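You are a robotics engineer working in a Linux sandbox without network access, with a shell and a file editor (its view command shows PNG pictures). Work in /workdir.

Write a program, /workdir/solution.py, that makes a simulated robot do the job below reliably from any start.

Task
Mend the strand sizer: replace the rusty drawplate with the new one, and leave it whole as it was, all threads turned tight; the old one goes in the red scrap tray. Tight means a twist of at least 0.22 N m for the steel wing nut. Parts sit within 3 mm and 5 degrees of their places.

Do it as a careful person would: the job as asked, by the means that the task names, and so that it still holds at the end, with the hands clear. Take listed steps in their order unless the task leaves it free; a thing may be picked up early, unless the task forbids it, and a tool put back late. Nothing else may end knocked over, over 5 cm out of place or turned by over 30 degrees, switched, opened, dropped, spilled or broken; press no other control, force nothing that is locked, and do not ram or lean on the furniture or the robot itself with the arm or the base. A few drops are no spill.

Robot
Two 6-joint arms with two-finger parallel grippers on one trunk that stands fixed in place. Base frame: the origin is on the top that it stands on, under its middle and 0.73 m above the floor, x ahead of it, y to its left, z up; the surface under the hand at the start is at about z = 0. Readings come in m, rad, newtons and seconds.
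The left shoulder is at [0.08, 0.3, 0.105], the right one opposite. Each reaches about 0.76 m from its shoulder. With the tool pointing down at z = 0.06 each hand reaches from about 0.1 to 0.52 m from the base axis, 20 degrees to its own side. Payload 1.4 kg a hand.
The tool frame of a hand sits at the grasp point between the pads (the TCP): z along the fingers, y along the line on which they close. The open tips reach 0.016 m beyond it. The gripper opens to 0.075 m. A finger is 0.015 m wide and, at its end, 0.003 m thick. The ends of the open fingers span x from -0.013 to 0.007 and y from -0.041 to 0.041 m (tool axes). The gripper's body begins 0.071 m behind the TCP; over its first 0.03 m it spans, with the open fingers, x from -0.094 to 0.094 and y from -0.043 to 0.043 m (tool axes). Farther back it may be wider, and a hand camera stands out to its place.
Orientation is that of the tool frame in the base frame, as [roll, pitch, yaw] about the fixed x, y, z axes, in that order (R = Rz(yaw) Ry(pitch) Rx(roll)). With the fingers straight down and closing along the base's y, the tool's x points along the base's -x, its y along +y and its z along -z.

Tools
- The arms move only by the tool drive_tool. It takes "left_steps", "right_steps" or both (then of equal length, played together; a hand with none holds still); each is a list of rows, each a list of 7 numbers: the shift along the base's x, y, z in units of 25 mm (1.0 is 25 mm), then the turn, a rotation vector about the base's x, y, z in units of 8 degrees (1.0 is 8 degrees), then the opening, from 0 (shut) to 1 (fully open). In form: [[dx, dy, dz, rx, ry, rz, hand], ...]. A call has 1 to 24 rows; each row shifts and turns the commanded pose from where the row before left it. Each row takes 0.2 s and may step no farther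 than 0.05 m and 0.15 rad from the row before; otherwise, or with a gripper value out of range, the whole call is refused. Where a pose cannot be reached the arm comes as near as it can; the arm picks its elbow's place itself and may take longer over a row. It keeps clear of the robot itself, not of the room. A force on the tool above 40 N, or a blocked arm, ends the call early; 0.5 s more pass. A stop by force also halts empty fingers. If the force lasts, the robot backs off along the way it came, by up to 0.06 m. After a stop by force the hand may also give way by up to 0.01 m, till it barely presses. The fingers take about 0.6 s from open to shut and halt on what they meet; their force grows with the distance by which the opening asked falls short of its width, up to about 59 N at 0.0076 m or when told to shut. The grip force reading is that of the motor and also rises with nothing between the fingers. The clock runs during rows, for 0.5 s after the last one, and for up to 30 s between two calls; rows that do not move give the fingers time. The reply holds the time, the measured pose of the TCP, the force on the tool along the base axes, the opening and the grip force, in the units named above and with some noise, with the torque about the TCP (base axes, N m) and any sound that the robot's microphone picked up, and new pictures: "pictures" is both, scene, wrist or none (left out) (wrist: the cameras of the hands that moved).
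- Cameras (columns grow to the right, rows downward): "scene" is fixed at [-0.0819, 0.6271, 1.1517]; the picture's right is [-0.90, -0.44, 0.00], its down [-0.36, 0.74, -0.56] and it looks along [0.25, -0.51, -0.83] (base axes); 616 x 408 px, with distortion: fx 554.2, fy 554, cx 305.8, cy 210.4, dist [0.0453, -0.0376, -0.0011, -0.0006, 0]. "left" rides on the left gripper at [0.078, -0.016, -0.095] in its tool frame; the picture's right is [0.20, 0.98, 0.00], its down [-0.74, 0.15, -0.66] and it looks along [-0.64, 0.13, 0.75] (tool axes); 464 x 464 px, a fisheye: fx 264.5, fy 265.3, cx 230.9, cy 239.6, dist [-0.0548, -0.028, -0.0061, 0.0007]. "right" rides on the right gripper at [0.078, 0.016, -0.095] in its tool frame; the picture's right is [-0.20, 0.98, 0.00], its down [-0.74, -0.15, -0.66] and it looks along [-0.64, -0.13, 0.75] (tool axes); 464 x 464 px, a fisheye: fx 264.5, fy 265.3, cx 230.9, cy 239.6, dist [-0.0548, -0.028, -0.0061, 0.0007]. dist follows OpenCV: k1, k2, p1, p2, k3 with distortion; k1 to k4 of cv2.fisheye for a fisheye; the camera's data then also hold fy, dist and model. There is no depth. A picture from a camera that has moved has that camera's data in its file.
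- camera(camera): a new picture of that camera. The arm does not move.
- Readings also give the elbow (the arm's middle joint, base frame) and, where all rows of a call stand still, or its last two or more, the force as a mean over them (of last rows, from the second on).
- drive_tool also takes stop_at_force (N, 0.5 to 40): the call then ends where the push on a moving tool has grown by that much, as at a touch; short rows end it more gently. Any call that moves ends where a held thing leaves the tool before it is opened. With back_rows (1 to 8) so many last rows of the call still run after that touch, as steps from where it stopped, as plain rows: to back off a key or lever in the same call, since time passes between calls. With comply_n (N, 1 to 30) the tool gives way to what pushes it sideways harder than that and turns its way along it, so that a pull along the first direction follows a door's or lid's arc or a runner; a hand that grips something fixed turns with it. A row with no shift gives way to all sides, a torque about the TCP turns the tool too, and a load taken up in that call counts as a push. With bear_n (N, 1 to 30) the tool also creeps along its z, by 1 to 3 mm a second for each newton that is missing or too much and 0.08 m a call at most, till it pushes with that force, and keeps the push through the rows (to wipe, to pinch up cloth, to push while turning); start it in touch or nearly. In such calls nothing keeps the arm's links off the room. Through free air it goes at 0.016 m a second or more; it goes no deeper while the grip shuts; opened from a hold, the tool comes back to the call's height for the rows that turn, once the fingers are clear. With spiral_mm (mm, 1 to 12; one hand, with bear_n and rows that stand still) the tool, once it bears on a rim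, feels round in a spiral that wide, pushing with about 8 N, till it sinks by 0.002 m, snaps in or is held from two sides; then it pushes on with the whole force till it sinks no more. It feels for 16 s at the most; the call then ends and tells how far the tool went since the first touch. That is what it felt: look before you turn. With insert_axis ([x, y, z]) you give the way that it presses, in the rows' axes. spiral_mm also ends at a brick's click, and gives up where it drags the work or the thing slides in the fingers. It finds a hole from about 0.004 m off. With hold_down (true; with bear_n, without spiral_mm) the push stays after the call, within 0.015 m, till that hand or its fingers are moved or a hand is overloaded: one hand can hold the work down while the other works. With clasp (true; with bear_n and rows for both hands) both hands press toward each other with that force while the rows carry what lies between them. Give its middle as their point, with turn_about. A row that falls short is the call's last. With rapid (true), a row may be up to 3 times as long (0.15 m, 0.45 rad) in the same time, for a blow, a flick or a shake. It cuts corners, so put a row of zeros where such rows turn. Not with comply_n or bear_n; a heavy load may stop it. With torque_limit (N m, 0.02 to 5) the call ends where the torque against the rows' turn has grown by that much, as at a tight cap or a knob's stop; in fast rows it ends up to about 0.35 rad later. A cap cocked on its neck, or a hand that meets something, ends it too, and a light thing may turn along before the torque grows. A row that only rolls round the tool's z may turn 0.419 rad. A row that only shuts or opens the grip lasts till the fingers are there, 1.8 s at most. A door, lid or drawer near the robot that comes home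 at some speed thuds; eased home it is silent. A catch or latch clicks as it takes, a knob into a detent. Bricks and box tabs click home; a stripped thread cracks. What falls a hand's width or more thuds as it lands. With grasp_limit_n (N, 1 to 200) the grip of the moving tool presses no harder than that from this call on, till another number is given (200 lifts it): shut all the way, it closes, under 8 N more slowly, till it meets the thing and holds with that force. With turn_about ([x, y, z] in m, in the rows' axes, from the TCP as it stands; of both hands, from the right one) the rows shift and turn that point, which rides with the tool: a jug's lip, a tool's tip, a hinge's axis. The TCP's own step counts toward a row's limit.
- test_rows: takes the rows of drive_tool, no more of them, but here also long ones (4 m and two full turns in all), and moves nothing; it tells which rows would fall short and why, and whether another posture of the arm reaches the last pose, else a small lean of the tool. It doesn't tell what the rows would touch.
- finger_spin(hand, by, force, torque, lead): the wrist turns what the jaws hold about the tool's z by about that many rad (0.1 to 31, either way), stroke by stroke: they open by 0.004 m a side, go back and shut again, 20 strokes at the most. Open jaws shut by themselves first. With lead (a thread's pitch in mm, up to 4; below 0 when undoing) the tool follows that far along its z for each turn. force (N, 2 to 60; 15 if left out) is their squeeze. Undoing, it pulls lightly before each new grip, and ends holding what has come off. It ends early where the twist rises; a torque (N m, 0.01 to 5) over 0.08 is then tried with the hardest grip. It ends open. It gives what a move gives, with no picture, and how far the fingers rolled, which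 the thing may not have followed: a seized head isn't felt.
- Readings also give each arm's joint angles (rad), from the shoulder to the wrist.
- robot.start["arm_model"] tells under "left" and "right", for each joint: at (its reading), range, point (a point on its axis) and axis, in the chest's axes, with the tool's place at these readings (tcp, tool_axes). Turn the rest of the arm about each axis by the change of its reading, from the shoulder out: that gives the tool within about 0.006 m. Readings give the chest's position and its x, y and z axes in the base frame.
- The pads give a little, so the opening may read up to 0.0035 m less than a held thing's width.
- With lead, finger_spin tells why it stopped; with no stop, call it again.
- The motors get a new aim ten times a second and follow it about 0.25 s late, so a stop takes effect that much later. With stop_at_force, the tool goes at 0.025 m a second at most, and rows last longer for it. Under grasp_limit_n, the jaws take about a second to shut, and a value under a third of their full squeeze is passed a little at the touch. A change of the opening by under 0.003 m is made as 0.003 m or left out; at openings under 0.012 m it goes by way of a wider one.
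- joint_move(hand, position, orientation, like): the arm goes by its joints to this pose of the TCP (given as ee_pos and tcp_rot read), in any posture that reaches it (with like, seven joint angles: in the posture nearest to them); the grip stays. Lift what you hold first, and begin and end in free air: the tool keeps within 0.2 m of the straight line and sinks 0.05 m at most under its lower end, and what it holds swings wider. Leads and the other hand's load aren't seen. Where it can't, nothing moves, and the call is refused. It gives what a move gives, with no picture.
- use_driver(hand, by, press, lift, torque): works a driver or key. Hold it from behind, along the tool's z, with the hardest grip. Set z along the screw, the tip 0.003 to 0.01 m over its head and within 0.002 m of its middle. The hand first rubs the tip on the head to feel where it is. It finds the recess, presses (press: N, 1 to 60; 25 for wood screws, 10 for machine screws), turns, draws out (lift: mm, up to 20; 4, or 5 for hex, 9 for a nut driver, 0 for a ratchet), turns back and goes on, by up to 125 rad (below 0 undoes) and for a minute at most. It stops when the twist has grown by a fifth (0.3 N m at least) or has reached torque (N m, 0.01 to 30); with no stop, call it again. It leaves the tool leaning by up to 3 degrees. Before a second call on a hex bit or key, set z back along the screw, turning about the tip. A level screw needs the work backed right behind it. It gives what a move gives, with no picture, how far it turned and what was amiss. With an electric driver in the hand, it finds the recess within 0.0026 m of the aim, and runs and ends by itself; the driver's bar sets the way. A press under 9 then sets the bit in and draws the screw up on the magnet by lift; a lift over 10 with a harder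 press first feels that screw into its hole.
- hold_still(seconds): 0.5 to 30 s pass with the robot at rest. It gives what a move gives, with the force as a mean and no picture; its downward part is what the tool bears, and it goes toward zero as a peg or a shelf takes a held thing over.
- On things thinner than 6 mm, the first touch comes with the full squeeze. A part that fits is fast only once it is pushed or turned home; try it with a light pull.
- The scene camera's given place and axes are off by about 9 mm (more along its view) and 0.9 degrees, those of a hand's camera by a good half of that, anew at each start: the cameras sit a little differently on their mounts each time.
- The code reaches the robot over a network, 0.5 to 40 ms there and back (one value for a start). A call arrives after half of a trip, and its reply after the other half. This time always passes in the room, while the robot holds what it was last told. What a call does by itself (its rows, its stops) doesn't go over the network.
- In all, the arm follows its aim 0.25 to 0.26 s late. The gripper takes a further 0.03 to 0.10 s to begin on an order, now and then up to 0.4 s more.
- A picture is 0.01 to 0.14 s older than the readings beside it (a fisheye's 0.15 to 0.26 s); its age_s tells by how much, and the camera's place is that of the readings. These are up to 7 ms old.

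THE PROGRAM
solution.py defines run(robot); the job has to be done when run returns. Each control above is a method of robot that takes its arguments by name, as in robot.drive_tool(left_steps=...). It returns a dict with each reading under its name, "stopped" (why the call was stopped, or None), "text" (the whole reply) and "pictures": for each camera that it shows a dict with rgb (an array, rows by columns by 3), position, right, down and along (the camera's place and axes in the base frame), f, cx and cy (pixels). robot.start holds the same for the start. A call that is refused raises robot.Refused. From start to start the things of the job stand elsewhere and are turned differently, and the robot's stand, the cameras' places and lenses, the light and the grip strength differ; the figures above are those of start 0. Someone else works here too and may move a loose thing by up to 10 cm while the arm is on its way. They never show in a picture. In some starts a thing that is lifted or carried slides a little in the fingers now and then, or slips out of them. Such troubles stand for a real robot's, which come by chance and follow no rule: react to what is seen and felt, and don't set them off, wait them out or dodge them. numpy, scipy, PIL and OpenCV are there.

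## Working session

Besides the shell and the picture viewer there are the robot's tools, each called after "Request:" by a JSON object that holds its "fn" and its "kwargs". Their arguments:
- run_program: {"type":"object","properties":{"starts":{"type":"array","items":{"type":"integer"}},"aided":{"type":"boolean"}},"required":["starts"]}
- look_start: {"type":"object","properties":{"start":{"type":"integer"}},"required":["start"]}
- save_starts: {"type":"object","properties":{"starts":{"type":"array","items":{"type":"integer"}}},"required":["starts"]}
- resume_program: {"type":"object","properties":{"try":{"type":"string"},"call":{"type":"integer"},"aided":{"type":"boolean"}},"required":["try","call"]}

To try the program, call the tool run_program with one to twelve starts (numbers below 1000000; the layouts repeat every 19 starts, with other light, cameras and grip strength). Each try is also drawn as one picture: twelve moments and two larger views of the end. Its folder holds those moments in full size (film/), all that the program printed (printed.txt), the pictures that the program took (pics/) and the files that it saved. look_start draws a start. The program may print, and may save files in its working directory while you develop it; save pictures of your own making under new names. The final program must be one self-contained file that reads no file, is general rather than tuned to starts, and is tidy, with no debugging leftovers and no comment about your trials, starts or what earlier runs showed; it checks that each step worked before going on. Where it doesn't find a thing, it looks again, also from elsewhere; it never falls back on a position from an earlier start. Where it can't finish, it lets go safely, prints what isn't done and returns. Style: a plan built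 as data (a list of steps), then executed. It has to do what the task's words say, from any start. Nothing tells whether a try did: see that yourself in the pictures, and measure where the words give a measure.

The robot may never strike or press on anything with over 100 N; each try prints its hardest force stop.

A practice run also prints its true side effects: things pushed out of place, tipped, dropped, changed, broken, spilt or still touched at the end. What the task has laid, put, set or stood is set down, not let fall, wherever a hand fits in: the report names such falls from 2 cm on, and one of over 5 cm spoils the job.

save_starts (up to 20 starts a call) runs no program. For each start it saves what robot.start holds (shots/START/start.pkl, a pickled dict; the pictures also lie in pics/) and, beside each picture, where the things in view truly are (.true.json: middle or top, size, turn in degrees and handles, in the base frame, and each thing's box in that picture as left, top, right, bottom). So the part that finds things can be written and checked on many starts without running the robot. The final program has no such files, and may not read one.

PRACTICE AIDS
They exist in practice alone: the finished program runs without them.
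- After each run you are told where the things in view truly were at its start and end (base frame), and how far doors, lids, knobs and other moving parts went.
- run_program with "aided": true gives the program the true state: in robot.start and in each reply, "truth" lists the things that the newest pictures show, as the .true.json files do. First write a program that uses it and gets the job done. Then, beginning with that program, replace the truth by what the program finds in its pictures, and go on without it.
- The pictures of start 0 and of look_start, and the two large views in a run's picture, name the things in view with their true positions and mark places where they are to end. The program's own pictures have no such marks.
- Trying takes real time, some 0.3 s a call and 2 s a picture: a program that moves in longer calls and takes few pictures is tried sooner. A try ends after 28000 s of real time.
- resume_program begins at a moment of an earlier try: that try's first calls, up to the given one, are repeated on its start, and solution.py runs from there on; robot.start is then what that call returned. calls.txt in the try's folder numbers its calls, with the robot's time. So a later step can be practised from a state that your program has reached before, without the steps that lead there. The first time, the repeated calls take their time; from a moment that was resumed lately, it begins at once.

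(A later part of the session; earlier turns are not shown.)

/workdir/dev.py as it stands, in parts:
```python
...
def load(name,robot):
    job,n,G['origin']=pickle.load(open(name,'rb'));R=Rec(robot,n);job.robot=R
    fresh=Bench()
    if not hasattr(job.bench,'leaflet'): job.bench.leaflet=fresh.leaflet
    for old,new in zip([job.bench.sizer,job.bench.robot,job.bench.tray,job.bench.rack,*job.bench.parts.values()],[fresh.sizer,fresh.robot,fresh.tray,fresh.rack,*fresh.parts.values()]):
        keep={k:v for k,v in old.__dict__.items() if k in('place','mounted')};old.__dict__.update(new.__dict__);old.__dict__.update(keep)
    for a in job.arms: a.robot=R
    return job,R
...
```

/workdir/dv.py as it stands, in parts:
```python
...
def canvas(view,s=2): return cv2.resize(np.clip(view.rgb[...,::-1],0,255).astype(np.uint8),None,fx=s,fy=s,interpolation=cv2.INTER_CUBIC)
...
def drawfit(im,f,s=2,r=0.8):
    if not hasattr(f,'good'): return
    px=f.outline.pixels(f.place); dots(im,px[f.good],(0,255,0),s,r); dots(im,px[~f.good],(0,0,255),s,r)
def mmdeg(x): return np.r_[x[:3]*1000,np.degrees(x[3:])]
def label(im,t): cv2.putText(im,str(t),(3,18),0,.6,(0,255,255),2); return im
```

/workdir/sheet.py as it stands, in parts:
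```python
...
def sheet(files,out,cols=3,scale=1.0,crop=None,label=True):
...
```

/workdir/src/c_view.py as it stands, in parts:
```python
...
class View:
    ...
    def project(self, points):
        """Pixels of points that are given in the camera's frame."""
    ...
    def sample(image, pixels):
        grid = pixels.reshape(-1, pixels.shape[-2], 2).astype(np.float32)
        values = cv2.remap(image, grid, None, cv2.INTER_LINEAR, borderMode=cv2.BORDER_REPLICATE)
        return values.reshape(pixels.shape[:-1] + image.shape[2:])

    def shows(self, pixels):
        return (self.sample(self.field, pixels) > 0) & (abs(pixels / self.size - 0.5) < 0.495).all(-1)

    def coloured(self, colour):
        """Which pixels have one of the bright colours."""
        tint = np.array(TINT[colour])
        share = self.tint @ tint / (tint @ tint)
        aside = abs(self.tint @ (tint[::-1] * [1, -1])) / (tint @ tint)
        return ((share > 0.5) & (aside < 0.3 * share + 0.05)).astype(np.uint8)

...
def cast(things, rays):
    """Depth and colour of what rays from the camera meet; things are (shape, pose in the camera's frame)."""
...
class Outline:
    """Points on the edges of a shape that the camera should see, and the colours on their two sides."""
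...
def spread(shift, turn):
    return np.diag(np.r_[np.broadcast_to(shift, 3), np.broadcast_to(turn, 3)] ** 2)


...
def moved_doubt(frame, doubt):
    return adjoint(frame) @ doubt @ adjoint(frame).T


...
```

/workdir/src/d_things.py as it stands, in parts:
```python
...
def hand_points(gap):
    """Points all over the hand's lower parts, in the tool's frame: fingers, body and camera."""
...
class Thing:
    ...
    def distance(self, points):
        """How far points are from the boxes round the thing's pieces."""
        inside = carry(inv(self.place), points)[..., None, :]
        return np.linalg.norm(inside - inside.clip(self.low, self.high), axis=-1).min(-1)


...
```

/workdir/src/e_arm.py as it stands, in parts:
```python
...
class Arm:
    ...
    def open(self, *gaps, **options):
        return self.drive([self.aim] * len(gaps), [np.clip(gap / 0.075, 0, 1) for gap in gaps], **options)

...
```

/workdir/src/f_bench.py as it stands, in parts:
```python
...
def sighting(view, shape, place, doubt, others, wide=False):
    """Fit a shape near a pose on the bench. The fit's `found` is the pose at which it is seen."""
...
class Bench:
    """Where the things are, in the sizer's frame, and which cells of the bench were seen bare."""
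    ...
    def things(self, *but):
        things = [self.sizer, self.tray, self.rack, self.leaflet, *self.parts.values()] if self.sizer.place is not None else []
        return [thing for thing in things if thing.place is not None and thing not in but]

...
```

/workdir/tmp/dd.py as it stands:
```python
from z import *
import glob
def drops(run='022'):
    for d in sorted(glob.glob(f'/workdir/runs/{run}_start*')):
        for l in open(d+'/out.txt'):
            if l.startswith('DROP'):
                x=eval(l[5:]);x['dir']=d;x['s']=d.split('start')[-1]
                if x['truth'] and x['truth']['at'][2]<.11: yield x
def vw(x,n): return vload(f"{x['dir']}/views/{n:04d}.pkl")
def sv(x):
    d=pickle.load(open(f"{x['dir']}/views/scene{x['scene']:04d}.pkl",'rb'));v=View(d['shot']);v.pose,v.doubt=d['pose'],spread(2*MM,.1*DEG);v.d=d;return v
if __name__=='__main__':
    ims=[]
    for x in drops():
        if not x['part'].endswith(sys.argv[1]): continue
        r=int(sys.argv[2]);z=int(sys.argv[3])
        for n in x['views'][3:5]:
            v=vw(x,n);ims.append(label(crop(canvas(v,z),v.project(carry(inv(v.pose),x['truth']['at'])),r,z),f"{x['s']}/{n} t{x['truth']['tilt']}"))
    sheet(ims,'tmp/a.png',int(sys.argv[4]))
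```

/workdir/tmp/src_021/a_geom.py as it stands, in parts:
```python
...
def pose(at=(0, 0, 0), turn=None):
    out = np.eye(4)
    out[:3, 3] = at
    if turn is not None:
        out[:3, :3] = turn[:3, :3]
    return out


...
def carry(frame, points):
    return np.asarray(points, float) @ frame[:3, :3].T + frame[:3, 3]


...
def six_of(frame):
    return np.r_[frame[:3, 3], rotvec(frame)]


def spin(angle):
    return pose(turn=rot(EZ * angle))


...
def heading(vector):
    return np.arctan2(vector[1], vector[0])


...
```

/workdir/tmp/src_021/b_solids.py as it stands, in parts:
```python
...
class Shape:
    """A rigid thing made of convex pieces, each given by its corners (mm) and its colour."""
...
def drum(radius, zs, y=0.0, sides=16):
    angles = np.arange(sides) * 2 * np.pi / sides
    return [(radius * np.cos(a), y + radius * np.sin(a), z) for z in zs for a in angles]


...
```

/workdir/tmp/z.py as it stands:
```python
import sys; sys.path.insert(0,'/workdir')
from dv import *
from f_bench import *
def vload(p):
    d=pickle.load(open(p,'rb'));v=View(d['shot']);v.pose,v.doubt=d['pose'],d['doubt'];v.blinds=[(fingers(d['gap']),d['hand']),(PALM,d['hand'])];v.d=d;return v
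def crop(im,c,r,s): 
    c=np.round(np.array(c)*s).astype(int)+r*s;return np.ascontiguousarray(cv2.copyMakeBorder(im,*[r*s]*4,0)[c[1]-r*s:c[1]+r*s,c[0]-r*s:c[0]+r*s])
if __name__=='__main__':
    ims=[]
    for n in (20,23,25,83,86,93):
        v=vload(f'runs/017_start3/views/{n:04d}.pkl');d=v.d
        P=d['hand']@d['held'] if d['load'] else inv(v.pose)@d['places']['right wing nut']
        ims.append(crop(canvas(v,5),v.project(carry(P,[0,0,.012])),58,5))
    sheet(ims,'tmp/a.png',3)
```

```bash
cd /workdir && cat > tmp/e4.py <<'E'
from z import *
import dev
from g_job import *
job,n,o=pickle.load(open('runs/022_start65/end.pkl','rb'))
v=vload('runs/022_start65/views/0096.pkl');tool=v.pose@v.d['hand'];print(tool[:3,3],np.degrees(heading(-tool[:3,0])))
b=Bench()
for t in [b.sizer,b.tray,b.rack,b.leaflet,*b.parts.values()]: t.place=v.d['places'].get(t.name)
print({k:mmdeg(six_of(p)).round().tolist() for k,p in v.d['places'].items()})
for k in range(10):
    T=pose(tool[:3,3]+EZ*.018+np.array([-.0004,.0025,0])*k,rot(EZ*k*6.8*DEG)@tool[:3,:3])
    P=carry(T,hand_points(.051))
    print(k,{t.name:round(t.distance(P).min()*1000) for t in b.things() if t.distance(P).min()<.04})
ims=[canvas(vload(f'runs/022_start65/views/{n:04d}.pkl'),2) for n in (96,)]
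ims.append(cv2.resize(cv2.imread('runs/022_start65/film/06_177s.png'),(1237,928)))
cv2.imwrite('tmp/a.png',np.hstack(ims))
E
python3 tmp/e4.py
```

```text
[-0.06 -0.14  0.06] -18.988811835243805
{'sizer': [0.0, 0.0, 0.0, 0.0, 0.0, 0.0], 'scrap tray': [19.0, 261.0, -2.0, 0.0, 0.0, 0.0], 'plate rack': [-2.0, -250.0, 0.0, 0.0, 0.0, -0.0], 'leaflet': [267.0, 38.0, 0.0, 0.0, 0.0, 12.0], 'left wing nut': [0.0, 74.0, 110.0, 0.0, 0.0, 90.0], 'right collar': [0.0, -74.0, 96.0, 0.0, 0.0, 0.0], 'left collar': [0.0, 74.0, 96.0, 0.0, 0.0, 0.0], 'clamp bar': [0.0, 0.0, 80.0, 0.0, 0.0, 0.0], 'rusty plate': [0.0, 0.0, 24.0, 0.0, 0.0, 0.0], 'new plate': [-2.0, -250.0, 6.0, 0.0, 0.0, -0.0]}
0 {'sizer': 28, 'right collar': 30, 'clamp bar': 25}
1 {'sizer': 23, 'right collar': 21, 'clamp bar': 18}
2 {'sizer': 15, 'right collar': 14, 'clamp bar': 12}
3 {'sizer': 9, 'right collar': 10, 'clamp bar': 11}
4 {'sizer': 10, 'right collar': 12, 'clamp bar': 13}
5 {'sizer': 12, 'right collar': 13, 'clamp bar': 15}
6 {'sizer': 14, 'right collar': 17, 'clamp bar': 20}
7 {'sizer': 20, 'right collar': 22, 'clamp bar': 24}
8 {'sizer': 22, 'right collar': 27, 'clamp bar': 27}
9 {'sizer': 21, 'right collar': 20, 'clamp bar': 20}
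```

View /workdir/tmp/a.png

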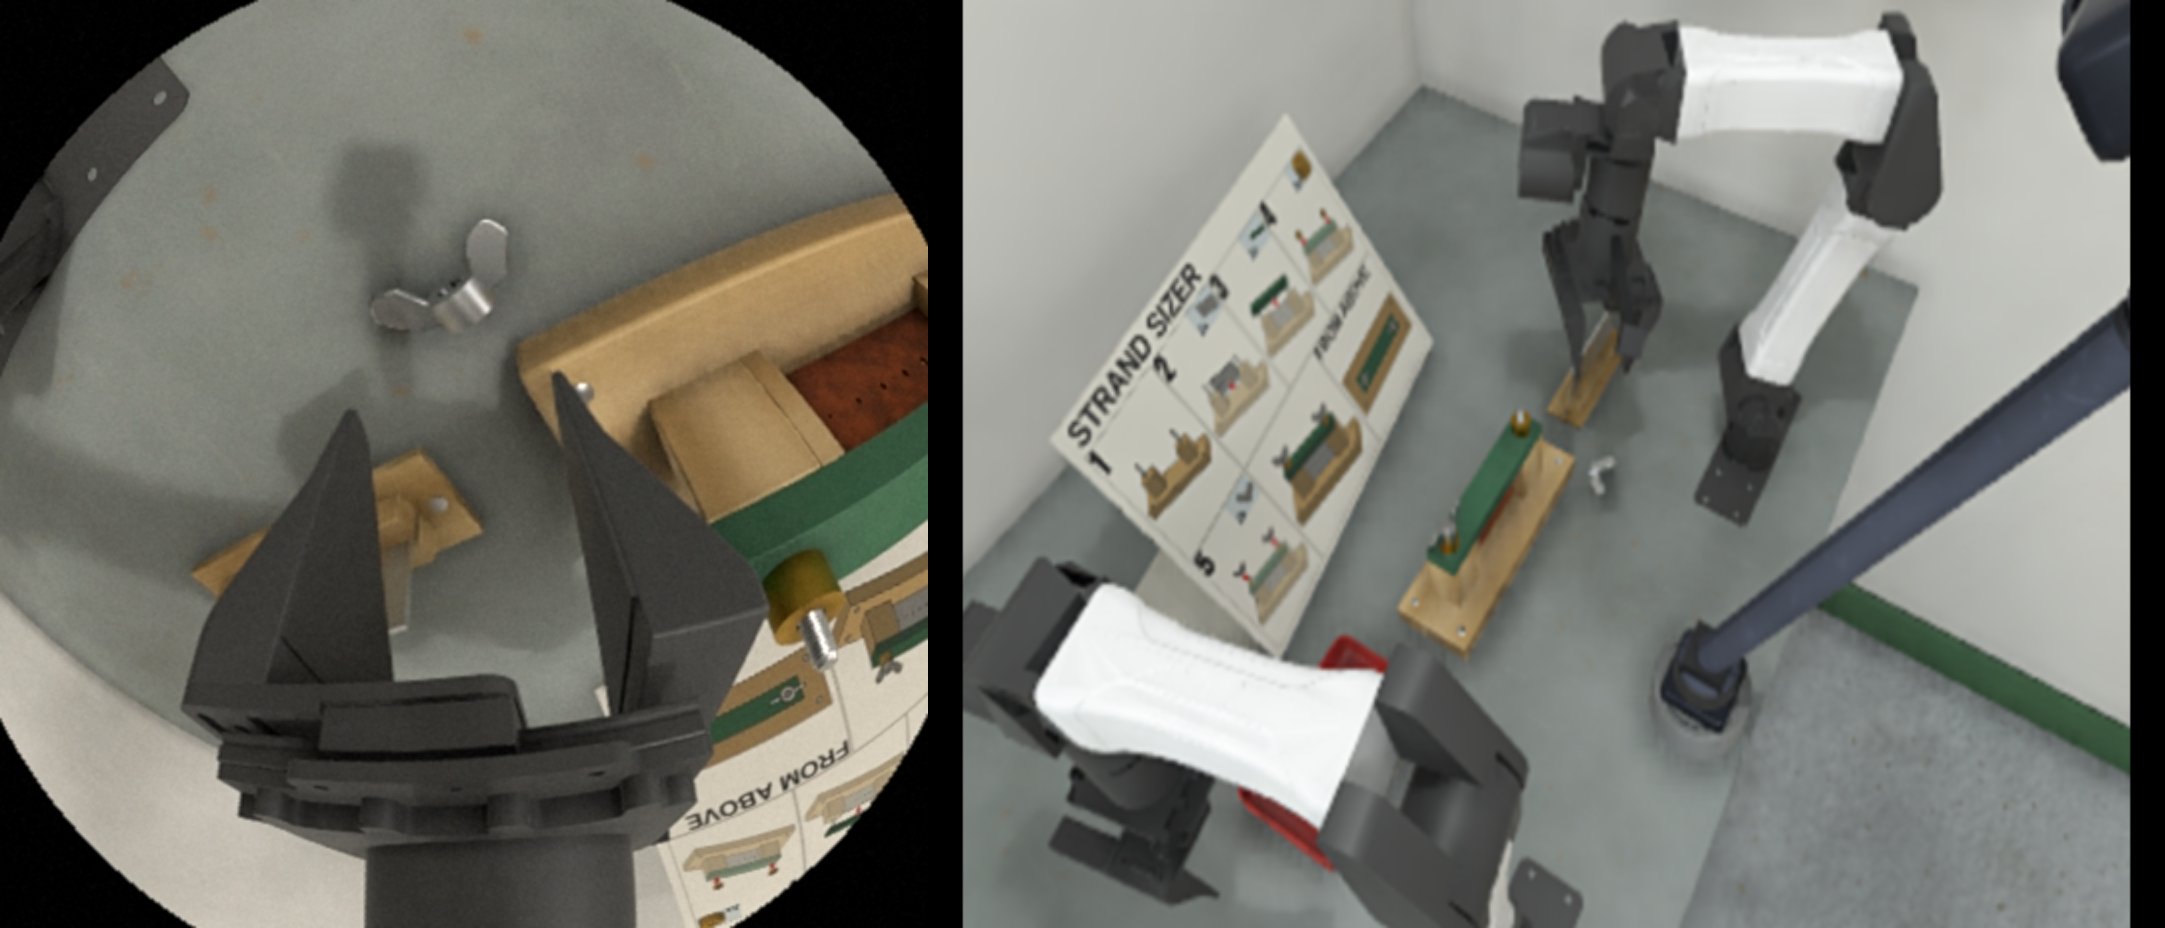

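```bash
cd /workdir
cat > tmp/lost.py <<'E'
from dd import *
import f_bench
from f_bench import *
def bench_of(v,part):
    b=Bench()
    for t in [b.sizer,b.tray,b.rack,b.leaflet,*b.parts.values()]: t.place=v.d['places'].get(t.name)
    for p in b.parts.values(): p.mounted=v.d['mounted'][p.name]
    b.robot.place=pose(-v.d['origin']);b.parts[part].place=None
    return b
def expected(self,view):
    """What each second pixel should show: the point, its colour, and whether it is well inside a surface."""
    pixels=np.stack(np.meshgrid(*[np.arange(0,n,2.0) for n in view.size]),-1)
    rays=view.rays(pixels.reshape(-1,2));seen=view.shows(pixels).ravel()
    things=view.blinds+[(t.shape,inv(view.pose)@t.place) for t in [self.robot,*self.things()]]
    depth,colour=np.full(len(rays),np.inf),np.full(len(rays),-1)
    for k in np.array_split(np.flatnonzero(seen),8): depth[k],colour[k]=cast(things,rays[k])
    ways=rays@view.pose[:3,:3].T
    floor=view.pose[2,3]/np.maximum(-ways[:,2],1e-3)
    colour=np.where(seen&(floor<depth),len(COLOURS),colour);depth=np.minimum(depth,floor)
    points=view.pose[:3,3]+ways*depth[:,None]
    return points.reshape(*pixels.shape[:2],3),depth.reshape(pixels.shape[:2]),colour.reshape(pixels.shape[:2])
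def oddities(self,view,part):
    points,depth,colour=expected(self,view)
    def inside(*names,by=2):
        m=np.isin(colour,[(COLOURS+['top']).index(n) for n in names]).astype(np.uint8);return cv2.erode(m,np.ones((2*by+1,2*by+1),np.uint8))>0
    tint=np.linalg.norm(view.tint,axis=2)
    if part.colour=='steel':
        level=np.log(view.smooth.mean(2)+20)
        usual=np.log(cv2.medianBlur(view.smooth.mean(2).clip(0,255).astype(np.uint8),21 if view.fisheye else 11)+20.)
        plain=cv2.erode((tint<.2).astype(np.uint8),np.ones((3,3),np.uint8))
        odd=((abs(level-usual)-.08)/.15).clip(0,1)*plain
        odd=odd[::2,::2]*inside('top')+plain[::2,::2]*inside('wood','green','red',by=1)*.7
    else:
        odd=view.coloured(part.colour)[::2,::2]*inside(*[c for c in COLOURS+['top'] if c not in(part.colour,'black','grey')],by=1)
    area=odd*(2*depth/view.focal[0])**2
    down=(view.pose[2,3]-points[...,2])/depth
    ok=(down>.55)&(abs(points[...,:2])<.5).all(-1)&(area>0)
    P,w=points[ok],area[ok]
    out=[]
    r=part.size.max()/2
    from scipy.spatial import cKDTree
    while len(P)>0 and len(out)<4:
        T=cKDTree(P);mass=np.array([w[i].sum() for i in T.query_ball_point(P[::3],r)]);k=mass.argmax()*3
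        near=np.linalg.norm(P-P[k],axis=1)<r*1.3;c=np.average(P[near],0,w[near]);out.append((mass.max()*1e6,c));P,w=P[~near],w[~near]
    return out,odd
if __name__=='__main__':
    ims=[]
    for x in drops():
        if not x['part'].endswith(sys.argv[1]): continue
        c=np.array(x['truth']['at']);row=[]
        for v in [sv(x)]+[vw(x,n) for n in x['views']]:
            b=bench_of(v,x['part']);t0=time.time();o,odd=oddities(b,v,b.parts[x['part']])
            d=[np.linalg.norm((p-c)[:2])<.028 for m,p in o]
            k=d.index(True) if True in d else None
            false=max([m for (m,p),g in zip(o,d) if not g],default=0)
            row.append(f"{o[k][0]:4.0f}/{false:<4.0f}" if k is not None else f"   -/{false:<4.0f}")
            if k!=0 and v.fisheye and len(ims)<12:
                im=canvas(v,1);im[...,2]=np.maximum(im[...,2],cv2.resize(odd.astype(np.float32),None,fx=2,fy=2)*255);cv2.circle(im,tuple(v.project(carry(inv(v.pose),c)).astype(int).tolist()),40,(0,255,255));ims.append(im)
        print(x['s'],x['truth']['tilt'],(c*1000).round(),*row,round(time.time()-t0,1))
    sheet(ims,'tmp/a.png',4)
E
python3 tmp/lost.py nut
```

```text
57 0 [ -59. -122.   12.]    -/707   468/94    489/91    500/25    346/93    431/133   307/42   0.4
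57 0 [67. 81. 12.]    -/693   238/45    182/155   261/13    435/89    153/26    214/29   0.3
58 0 [-58. -64.  12.]    -/848   489/85    412/85    486/25    308/40    395/110   353/33   0.3
58 90 [93.  6. 10.]  361/831     -/57      -/183   426/18    280/51    237/23    405/76   0.4
59 0 [-44. -68.  36.]  192/528   217/395   348/26    260/45    216/22    187/24    115/102  0.2
59 0 [-100.   66.   12.]  292/385   420/343   360/274   475/202   302/17    130/49    283/260  0.3
60 90 [-99. -69.   9.]    -/1516  745/354   536/85    655/26    330/126   345/103   402/47   0.2
60 122 [-129.   -3.    8.]    -/1507  247/38    362/529     -/48    397/321   375/402  0.2
61 0 [-66. -67.  12.]    -/466   410/359   477/78    455/156   340/21    533/40    232/55   0.3
61 122 [-78.  -5.   8.]  595/461     -/367   285/228   303/173   385/72    488/493   363/400  0.4
63 0 [-75. -66.  12.]    -/1549  493/70    502/89    588/25    325/39    504/108   305/26   0.2
63 0 [-109.  167.   12.]    -/1558    -/224     -/281     -/304     -/120   351/237  0.4
64 0 [-65. -57.  12.]    -/985   537/67    512/101   606/34    396/72    503/71    336/23   0.3
64 0 [-100.   69.   12.]    -/1035  478/590   511/515   240/641   246/406   371/137  0.2
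65 90 [ -77. -130.   10.]    -/1527    -/359   408/443     -/60    258/297   364/555   462/54   0.3
68 90 [  77. -168.    9.]    -/368   798/59    741/75    142/25    200/55    339/68    498/44   0.3
68 0 [ 74. 106.  12.]    -/378   335/752   329/729   381/120   143/28    195/35   0.3
69 0 [-83. -65.  12.]    -/299   630/61    571/103   624/89    277/48    449/99   0.4
69 90 [-96.  35.   9.]  246/372   502/115   397/343     -/135   305/404   271/363  0.3
70 122 [134.  -3.   8.]    -/423   416/46    504/72    423/19    520/43   0.2
70 90 [-96. 150.   9.]    -/402     -/437   469/467     -/382   259/313   266/386  0.2
74 90 [-106.  -13.    9.]  710/902   492/358   783/55    520/46    427/17    554/20    433/103  0.3
74 90 [121. -31.   9.]    -/901   365/374     -/574   437/219   325/52    230/63    367/99   0.4
```

View /workdir/tmp/a.png

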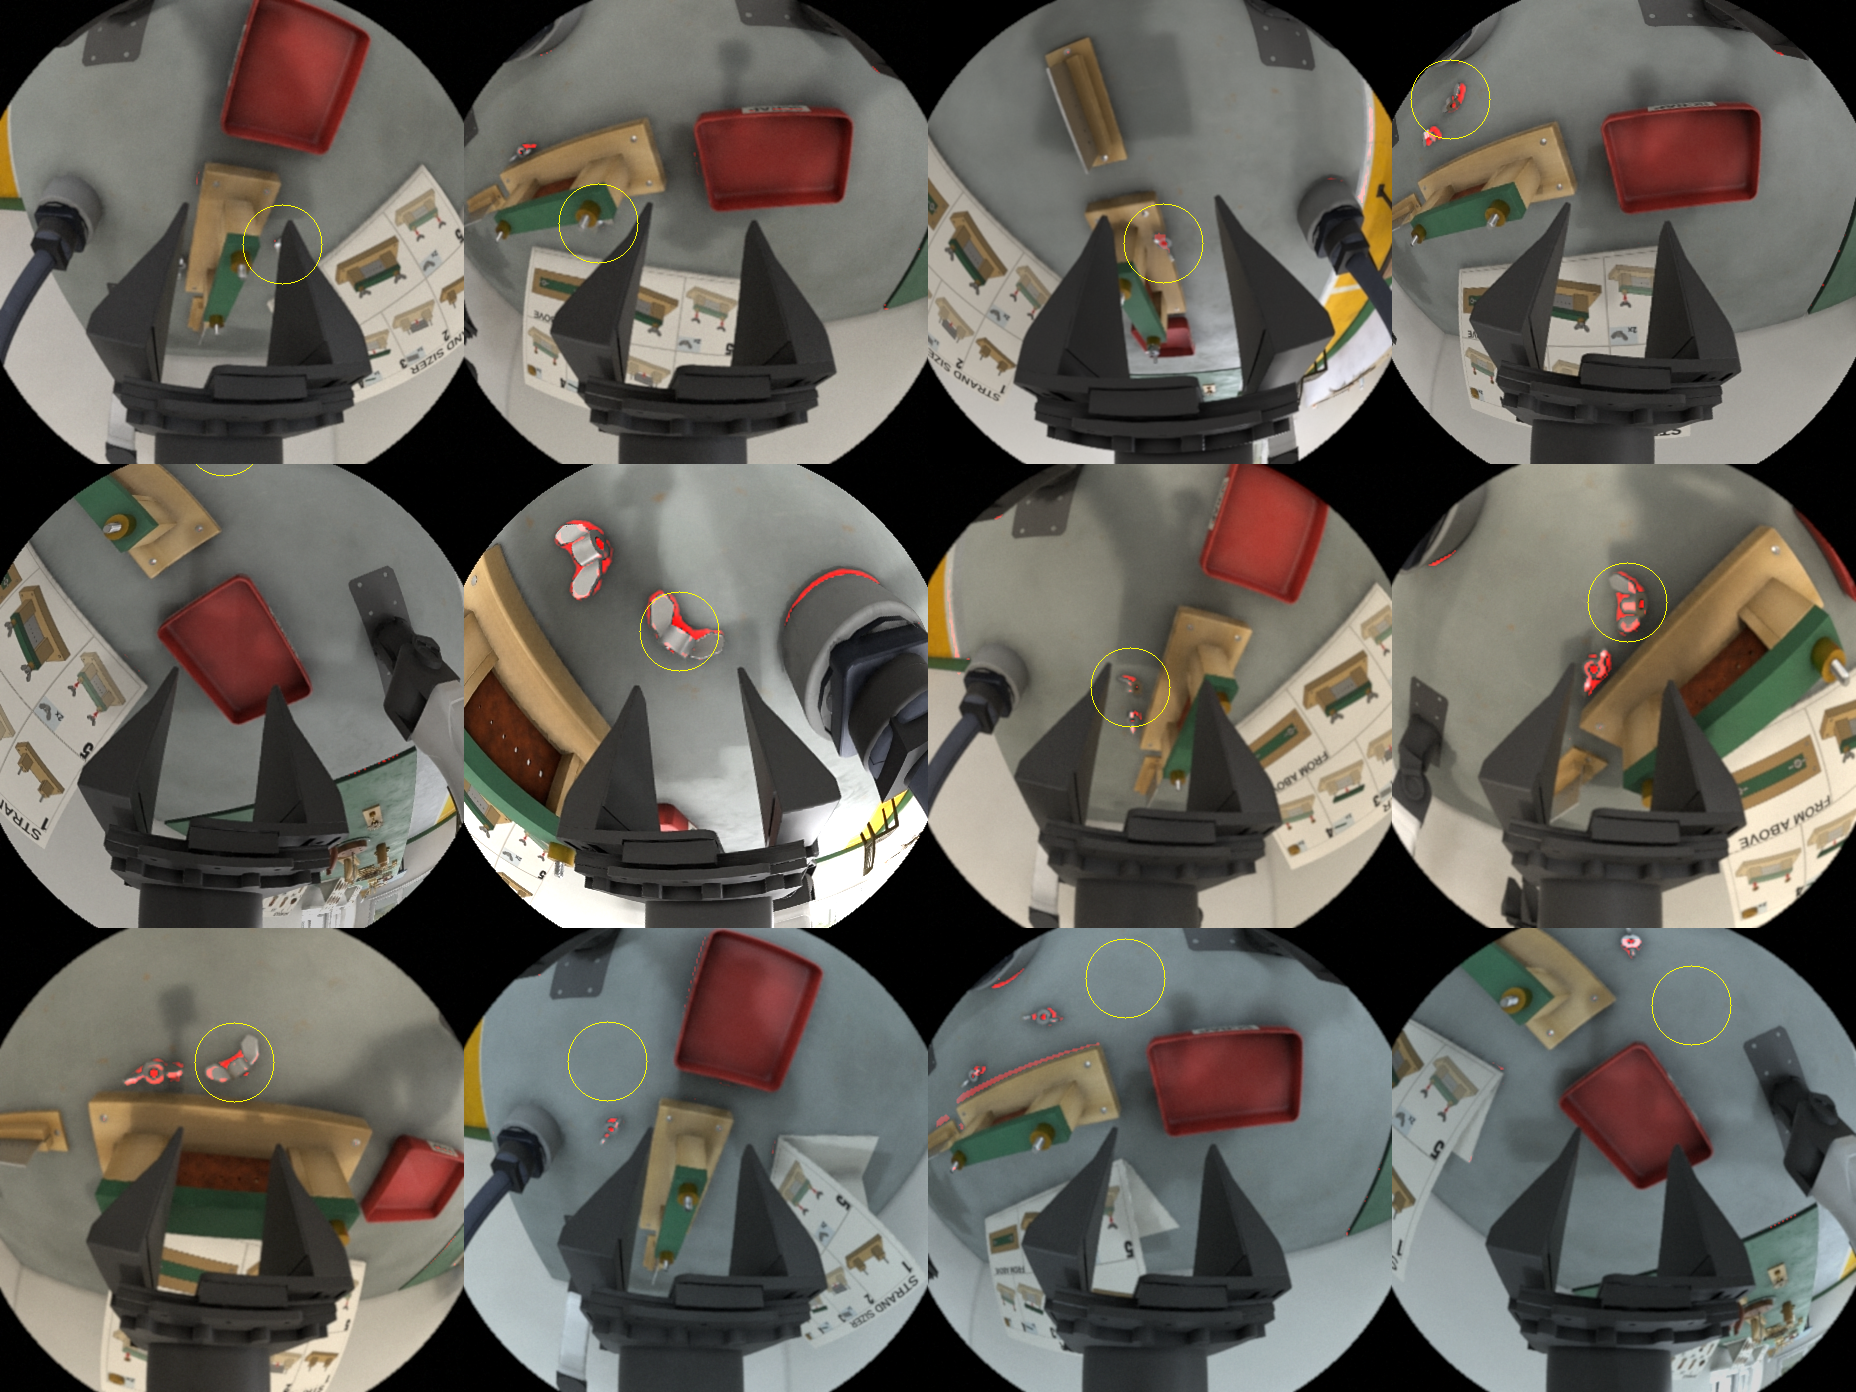

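```bash
cd /workdir && cat > tmp/ident.py <<'E'
from lost import *
def laid(shape,turn):
    c=carry(pose(turn=turn),shape.corners);lo,hi=c.min(0),c.max(0)
    return pose([*(-(lo+hi)[:2]/2),-lo[2]],turn)
SH={'nut':Shape(*NUT,*BORE),'lar':Shape(*COLLAR,(drum(4.4,(-.1,14.3)),'black')),'bar':Shape(*BAR)}
REST={'nut':[(np.eye(3),180),*[(rot(EX*90*DEG)@rot(EZ*r*DEG),360) for r in(-19,0,19)],(rot(EX*121*DEG),360)],'lar':[(np.eye(3),1),(rot(EX*90*DEG),180)]}
def likeness2(line,places,width):
    view = line.view
    pixels = view.project(np.einsum("nij,mj->nmi", places[:, :3, :3], line.points) + places[:, None, :3, 3])
    out, back = pixels + width * line.across, pixels - width * line.across
    size = (line.step ** 2).sum(1)
    tinted = size > 0.04
    score = np.zeros(pixels.shape[:2])
    if tinted.any():
        change = view.sample(view.tint, out[:, tinted]) - view.sample(view.tint, back[:, tinted])
        score[:, tinted] = (1.4 * (change * line.step[tinted]).sum(2) / size[tinted]).clip(0, 1)
    if not tinted.all():
        a, b = (view.sample(view.smooth, side[:, ~tinted]).mean(2) for side in (out, back))
        change = (a - b) / ((a + b) / 2 + 30)
        change = np.where(line.rise[~tinted] != 0, change * line.rise[~tinted], 0.6 * abs(change)).clip(0)
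        score[:, ~tinted] = change / (change + 0.15)
    return score.mean(1)
def identify(b,views,part,at,keep=6):
    k=part.name[-3:];shape=SH[k];others=[t for t in b.things(part) if t.distance(at)<.08]
    shifts=np.array(box(*[np.arange(-10,10.1,1)]*2,[0]))*MM
    guesses=[]
    for turn,span in REST[k]:
        for yaw in range(0,span,12):
            g=pose(at)@spin(yaw*DEG)@laid(shape,turn);places=np.tile(g,(len(shifts),1,1));places[:,:3,3]+=shifts
            tot=0
            for v in views:
                line=Outline(v,shape,inv(v.pose)@g,v.blinds,most=150)
                if len(line.points)>20: tot=tot+likeness2(line,inv(v.pose)@places,1.8)
            if np.ndim(tot): guesses.append((tot.max()/len(views),places[tot.argmax()]))
    guesses.sort(key=lambda g:-g[0]);out=[]
    for s,g in guesses[:keep]:
        d=moved_doubt(pose(turn=inv(g)),spread(np.array([1.5,1.5,1])*MM,np.array([2,2,5])*DEG))
        fits=[sighting(v,shape,g,d,others) for v in views]
        out.append((np.mean([f.match for f in fits]),s,fits))
    return sorted(out,key=lambda o:-o[0])
def desc(P): return f'tilt {np.degrees(np.arccos(P[2,2])):3.0f} roll {np.degrees(np.arcsin(P[2,0])):3.0f} yaw {np.degrees(heading(P[:3,0])):4.0f}'
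if __name__=='__main__':
    ims=[]
    for x in drops():
        if not x['part'].endswith(sys.argv[1]) or len(x['views'])<4: continue
        c=np.array(x['truth']['at']);vs=[vw(x,n) for n in x['views'][3:5]];b=bench_of(vs[0],x['part']);part=b.parts[x['part']]
        o=[p for m,p in oddities(b,vs[0],part)[0] if np.linalg.norm((p-c)[:2])<.028]
        if not o: print(x['s'],'no candidate');continue
        at=o[0]*[1,1,0]+EZ*(.0225 if c[2]>.025 else 0);t0=time.time();r=identify(b,vs,part,at)
        m,s,fits=r[0];P=fits[0].found;mid=carry(P,[0,0,part.size[2]/2])
        diff=[q for q in r if np.linalg.norm(q[2][0].found[:3,2]-P[:3,2])>.3]
        print(x['s'],f"true t{x['truth']['tilt']:3d} y{x['truth']['yaw']:5.0f} cand {(at-c)[:2]*1000} | {desc(P)} err {((mid-c)*1000).round(1)} match {m:.2f} like {s:.2f} (max {max(q[1] for q in r):.2f})",'| other',f'{diff[0][0]:.2f} {diff[0][1]:.2f}' if diff else '-',f'{time.time()-t0:.1f}s')
        im=canvas(vs[0],3);drawfit(im,fits[0],3,1);ims.append(label(crop(im,vs[0].project(carry(inv(vs[0].pose),c)),50,3),x['s']))
    sheet(ims,'tmp/a.png',6)
E
python3 tmp/ident.py nut
```

```text
57 true t  0 y  114 cand [ 4.05 -2.84] | tilt   0 roll  -0 yaw  116 err [ 0.5  0.2 -0.5] match 0.68 like 0.45 (max 0.46) | other - 7.3s
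57 true t  0 y  -38 cand [-4.14 -4.38] | tilt   0 roll  -0 yaw  142 err [-0.1  0.4 -0.4] match 0.63 like 0.41 (max 0.41) | other 0.30 0.34 7.6s
58 true t  0 y  -91 cand [ 2.77 -3.09] | tilt   0 roll   0 yaw   87 err [ 0.1 -0.5 -0.5] match 0.65 like 0.48 (max 0.48) | other 0.35 0.43 6.7s
58 true t 90 y  110 cand [-1.61  0.89] | tilt  90 roll   0 yaw  110 err [-1.  -0.1 -0.8] match 0.57 like 0.36 (max 0.36) | other 0.28 0.30 7.7s
59 true t  0 y  -71 cand [ 4.66 -1.11] | tilt   0 roll  -0 yaw  109 err [-0.3 -0.1 -1.9] match 0.55 like 0.41 (max 0.41) | other 0.29 0.32 7.5s
59 true t  0 y -119 cand [-0.09 -8.07] | tilt   1 roll  -0 yaw   61 err [-0.   0.3 -0.5] match 0.50 like 0.34 (max 0.34) | other 0.30 0.26 7.7s
60 true t 90 y   89 cand [ 1.25 -3.03] | tilt  90 roll  20 yaw   93 err [ 0.1 -1.7  0.4] match 0.62 like 0.43 (max 0.47) | other - 5.5s
60 true t122 y  -60 cand [ 2.83 -2.85] | tilt 121 roll   0 yaw  -61 err [-0.2 -0.5  0.3] match 0.75 like 0.51 (max 0.51) | other 0.49 0.42 7.0s
61 true t  0 y  -78 cand [ 4.04 -3.28] | tilt   0 roll  -0 yaw  100 err [-0.6 -0.6 -0.4] match 0.67 like 0.47 (max 0.47) | other - 7.5s
61 true t122 y  137 cand [ 0.12 -2.09] | tilt 121 roll   1 yaw  -44 err [ 0.4 -0.1  0.1] match 0.83 like 0.47 (max 0.47) | other 0.38 0.37 7.0s
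63 true t  0 y  -80 cand [ 4.5 -0.9] | tilt   0 roll   0 yaw   99 err [ 0.9 -0.1 -0.5] match 0.65 like 0.45 (max 0.45) | other - 7.0s
63 no candidate
64 true t  0 y  -83 cand [ 3.37 -2.51] | tilt   0 roll   0 yaw   97 err [-0.1 -0.5 -0.5] match 0.73 like 0.50 (max 0.50) | other - 7.2s
64 true t  0 y -120 cand [ 1.32 -3.81] | tilt   0 roll  -0 yaw   61 err [-0.4  0.4 -0.4] match 0.70 like 0.40 (max 0.40) | other - 7.2s
65 true t 90 y   96 cand [3.76 0.57] | tilt  90 roll  -0 yaw  -84 err [ 0.5 -0.2 -0.6] match 0.66 like 0.46 (max 0.46) | other 0.58 0.36 5.3s
68 true t 90 y   40 cand [-1.87 -2.29] | tilt  90 roll -20 yaw   38 err [-0.3  1.2  0.1] match 0.68 like 0.35 (max 0.35) | other 0.37 0.32 5.7s
68 true t  0 y -100 cand [3.72 2.47] | tilt   1 roll   0 yaw   81 err [-0.6 -0.3 -0.4] match 0.56 like 0.32 (max 0.32) | other 0.26 0.24 5.1s
69 true t  0 y -104 cand [ 2.87 -0.02] | tilt   0 roll  -0 yaw   74 err [ 0.1  0.2 -0.5] match 0.68 like 0.42 (max 0.42) | other - 4.8s
69 true t 90 y  145 cand [6.18 1.29] | tilt  90 roll -19 yaw  -35 err [ 0.6 -1.2  0.3] match 0.78 like 0.40 (max 0.40) | other 0.39 0.34 5.3s
70 true t122 y  -27 cand [-0.48  0.98] | tilt 121 roll  -0 yaw  -25 err [0.5 1.  0. ] match 0.68 like 0.51 (max 0.51) | other 0.67 0.42 3.4s
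70 true t 90 y  124 cand [3.52 2.65] | tilt  90 roll -18 yaw  -57 err [1.3 0.2 0.5] match 0.64 like 0.38 (max 0.38) | other 0.32 0.31 7.4s
74 true t 90 y    3 cand [ 3.94 -1.03] | tilt  90 roll -19 yaw -178 err [0.2 0.2 0.6] match 0.76 like 0.59 (max 0.59) | other - 6.7s
74 true t 90 y  142 cand [-1.31  4.13] | tilt  90 roll  18 yaw  142 err [-0.1  0.4  0.7] match 0.65 like 0.39 (max 0.39) | other 0.29 0.31 5.8s
```

View /workdir/tmp/a.png

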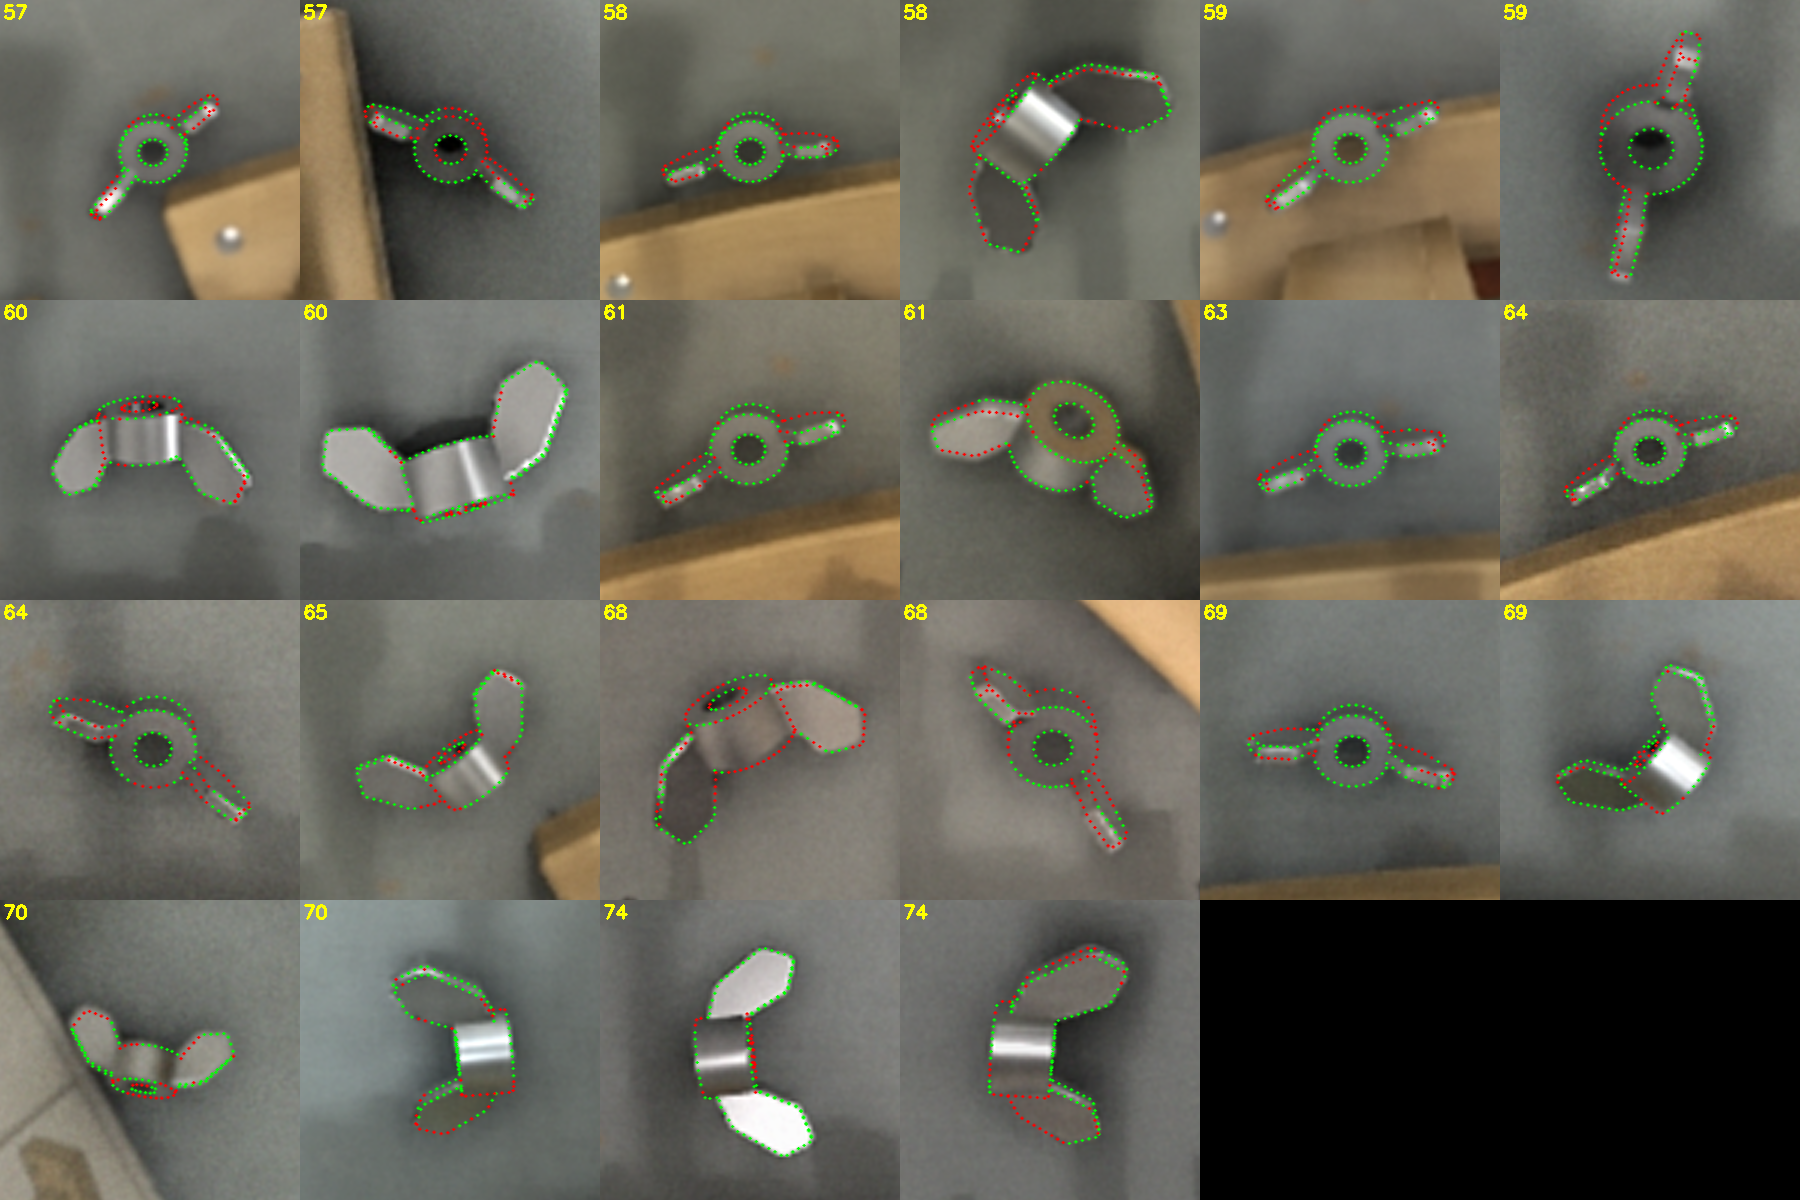

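```bash
cd /workdir && python3 tmp/lost.py lar | cut -c1-140; python3 tmp/ident.py lar | cut -c1-170; cp tmp/a.png tmp/b.png; cat > tmp/e5.py <<'E'
from dd import *
ims=[]
for x in drops():
    if not x['part'].endswith(('bar','ate')): continue
    n=x['views'][min(3,len(x['views'])-1)];v=vw(x,n)
    ims.append(label(np.ascontiguousarray(canvas(v,1)[:340,40:424]),f"{x['s']}/{n} {x['part'][:5]} t{x['truth']['tilt']}"))
sheet(ims,'tmp/a.png',5)
E
python3 tmp/e5.py
```

```text
57 90 [-97.  73.  11.]  119/0     219/176   196/0       -/0     306/0     309/0    0.3
57 0 [-83. -69.   7.]  201/119   336/183   321/141   287/0     247/200   290/14   0.3
58 90 [134.  46.  11.]  187/0     212/166     -/0     206/0     303/0     256/0    0.2
58 0 [-168. -115.    7.]    -/328     -/325     -/278     -/260     -/270   246/0     313/0    0.3
59 0 [-78.  26.   7.]  192/0     321/170   298/0     256/0     332/0     260/0     238/0    0.2
59 0 [-99. -71.   7.]  198/212   268/203   273/169   247/0     284/290   342/266   331/135  0.2
60 0 [-62.  67.   7.]  257/0       -/184   254/0     208/0     333/0     239/0     243/0    0.2
60 0 [-63. -64.   7.]  244/257   315/183   275/255   256/0     229/291   291/218   337/3    0.2
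61 0 [  1.  73. 103.]  144/15      -/175   103/41    172/0     179/101   162/0     163/0    0.3
61 0 [-39. -70.  31.]  267/144   279/190   318/0     303/0     339/138   313/0     292/190  0.3
63 180 [  6. -44. 103.]  251/97    278/186   258/159   258/101   254/130   266/174   301/110  0.3
64 0 [-38.  70.  31.]  250/0     271/188   305/0     302/0     323/0     322/0     302/193  0.3
64 0 [-100.  -39.    7.]  285/250   304/266   257/293   262/303   248/267   298/208   334/200  0.3
65 0 [-116.   51.    7.]  247/0       -/186   287/0      69/0     334/0     256/0    0.3
65 90 [-170.  -88.   10.]  119/300   201/242   164/243   195/126   318/209   304/154  0.3
68 0 [  96. -115.    7.]    -/249   274/219   301/269   283/261   262/0     273/0    0.3
69 0 [-71.  66.   7.]  260/0     271/189   261/0     206/0     249/0     237/0    0.2
69 180 [-91. -94.   7.]    -/260   330/182   275/249   256/0     278/227   300/41    338/0    0.2
70 0 [-84.  44.   7.]  257/0     296/164   292/0       -/0     234/0     241/0    0.2
70 90 [ 79. -66.  10.]  186/230   298/329   237/273   286/0     290/0     307/0     298/0    0.2
74 0 [  0.  73. 103.]  142/0       -/182   131/19    176/0     175/119   170/0     166/0    0.2
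74 90 [ 111. -154.   11.]  280/142   258/187   255/8     257/0     250/0     273/0     300/2    0.3
57 true t 90 y  -98 cand [ 4.05 -3.04] | tilt  90 roll  -0 yaw   84 err [ 0.3  1.3 -0.2] match 0.64 like 0.43 (max 0.43) | other 0.20 0.34 0.5s
57 true t  0 y  -90 cand [ 4.75 -1.22] | tilt   0 roll   0 yaw    0 err [ 0.9 -0.3  0.1] match 0.91 like 0.60 (max 0.60) | other 0.37 0.42 0.4s
58 true t 90 y -134 cand [ 2.01 -6.73] | tilt  90 roll  -0 yaw   46 err [-0.3  0.2 -0.1] match 0.67 like 0.46 (max 0.46) | other 0.24 0.32 0.5s
58 no candidate
59 true t  0 y   75 cand [-1.16 -5.02] | tilt   0 roll  -0 yaw    0 err [ 0.2 -0.   0. ] match 0.83 like 0.48 (max 0.48) | other 0.33 0.37 0.5s
59 true t  0 y  -90 cand [ 4.71 -0.78] | tilt   0 roll   0 yaw   -0 err [ 0.3 -0.1  0. ] match 0.83 like 0.57 (max 0.57) | other 0.36 0.40 0.5s
60 true t  0 y  -90 cand [-1.71 -4.59] | tilt   0 roll  -0 yaw    0 err [0.7 0.2 0.2] match 0.90 like 0.56 (max 0.56) | other 0.41 0.43 0.5s
60 true t  0 y  -90 cand [ 4.37 -2.11] | tilt   0 roll   0 yaw    0 err [ 0.6 -0.4  0.2] match 0.91 like 0.63 (max 0.63) | other 0.41 0.48 0.5s
61 true t  0 y  -86 cand [0.75 1.42] | tilt  90 roll   0 yaw  120 err [ 10.7  -8.6 -69.5] match 0.00 like 0.13 (max 0.13) | other 0.00 0.12 0.3s
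61 true t  0 y  -89 cand [ 4.1  -1.95] | tilt   0 roll   0 yaw   -0 err [ 0.2 -0.  -1.3] match 0.78 like 0.50 (max 0.50) | other 0.43 0.37 0.5s
63 true t180 y  119 cand [ 1.62 -1.3 ] | tilt  90 roll   0 yaw   72 err [ -7.4 -10.3 -69.5] match 0.00 like 0.13 (max 0.13) | other 0.00 0.12 0.3s
64 true t  0 y  -90 cand [ 4.26 -0.81] | tilt   0 roll   0 yaw    0 err [ 0.2  0.2 -1.3] match 0.81 like 0.49 (max 0.49) | other 0.42 0.37 0.5s
64 true t  0 y  -90 cand [ 4.81 -1.25] | tilt   0 roll   0 yaw   -0 err [ 0.3 -0.1  0.1] match 0.89 like 0.62 (max 0.62) | other 0.38 0.41 0.7s
65 true t  0 y  -97 cand [ 4.1  -3.17] | tilt   0 roll   0 yaw   -0 err [0.8 1.1 0.2] match 0.84 like 0.49 (max 0.49) | other 0.32 0.39 0.8s
65 true t 90 y  -78 cand [ 8.15 -1.99] | tilt  90 roll   0 yaw  103 err [ 1.4 -2.1  0.9] match 0.67 like 0.38 (max 0.40) | other 0.27 0.29 0.7s
68 true t  0 y  103 cand [ 1.27 -3.71] | tilt   0 roll  -0 yaw    0 err [-0.5 -0.5  0.1] match 0.93 like 0.62 (max 0.62) | other 0.46 0.48 0.7s
69 true t  0 y  -90 cand [ 2.7  -3.34] | tilt   0 roll  -0 yaw   -0 err [0.1 0.2 0.2] match 0.95 like 0.62 (max 0.62) | other 0.35 0.43 0.7s
69 true t180 y   93 cand [ 5.55 -1.47] | tilt   0 roll   0 yaw   -0 err [ 0.8 -0.7  0.2] match 0.85 like 0.58 (max 0.58) | other 0.38 0.42 0.8s
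70 true t  0 y  -77 cand [ 3.29 -1.67] | tilt   0 roll   0 yaw    0 err [-0.4 -0.6  0.1] match 0.91 like 0.58 (max 0.58) | other 0.35 0.38 0.9s
70 true t 90 y  -90 cand [ 2.7  -2.16] | tilt  90 roll   0 yaw   86 err [-0.8  0.5  1. ] match 0.44 like 0.42 (max 0.42) | other 0.27 0.38 0.8s
74 true t  0 y  -61 cand [1.38 0.35] | tilt  90 roll  -0 yaw  108 err [  0.4  -9.7 -69.5] match 0.00 like 0.16 (max 0.16) | other 0.00 0.15 0.3s
74 true t 90 y  126 cand [-0.43  0.06] | tilt  89 roll   0 yaw  124 err [-2.6  1.4 -0.3] match 0.76 like 0.54 (max 0.54) | other 0.42 0.48 0.4s
```

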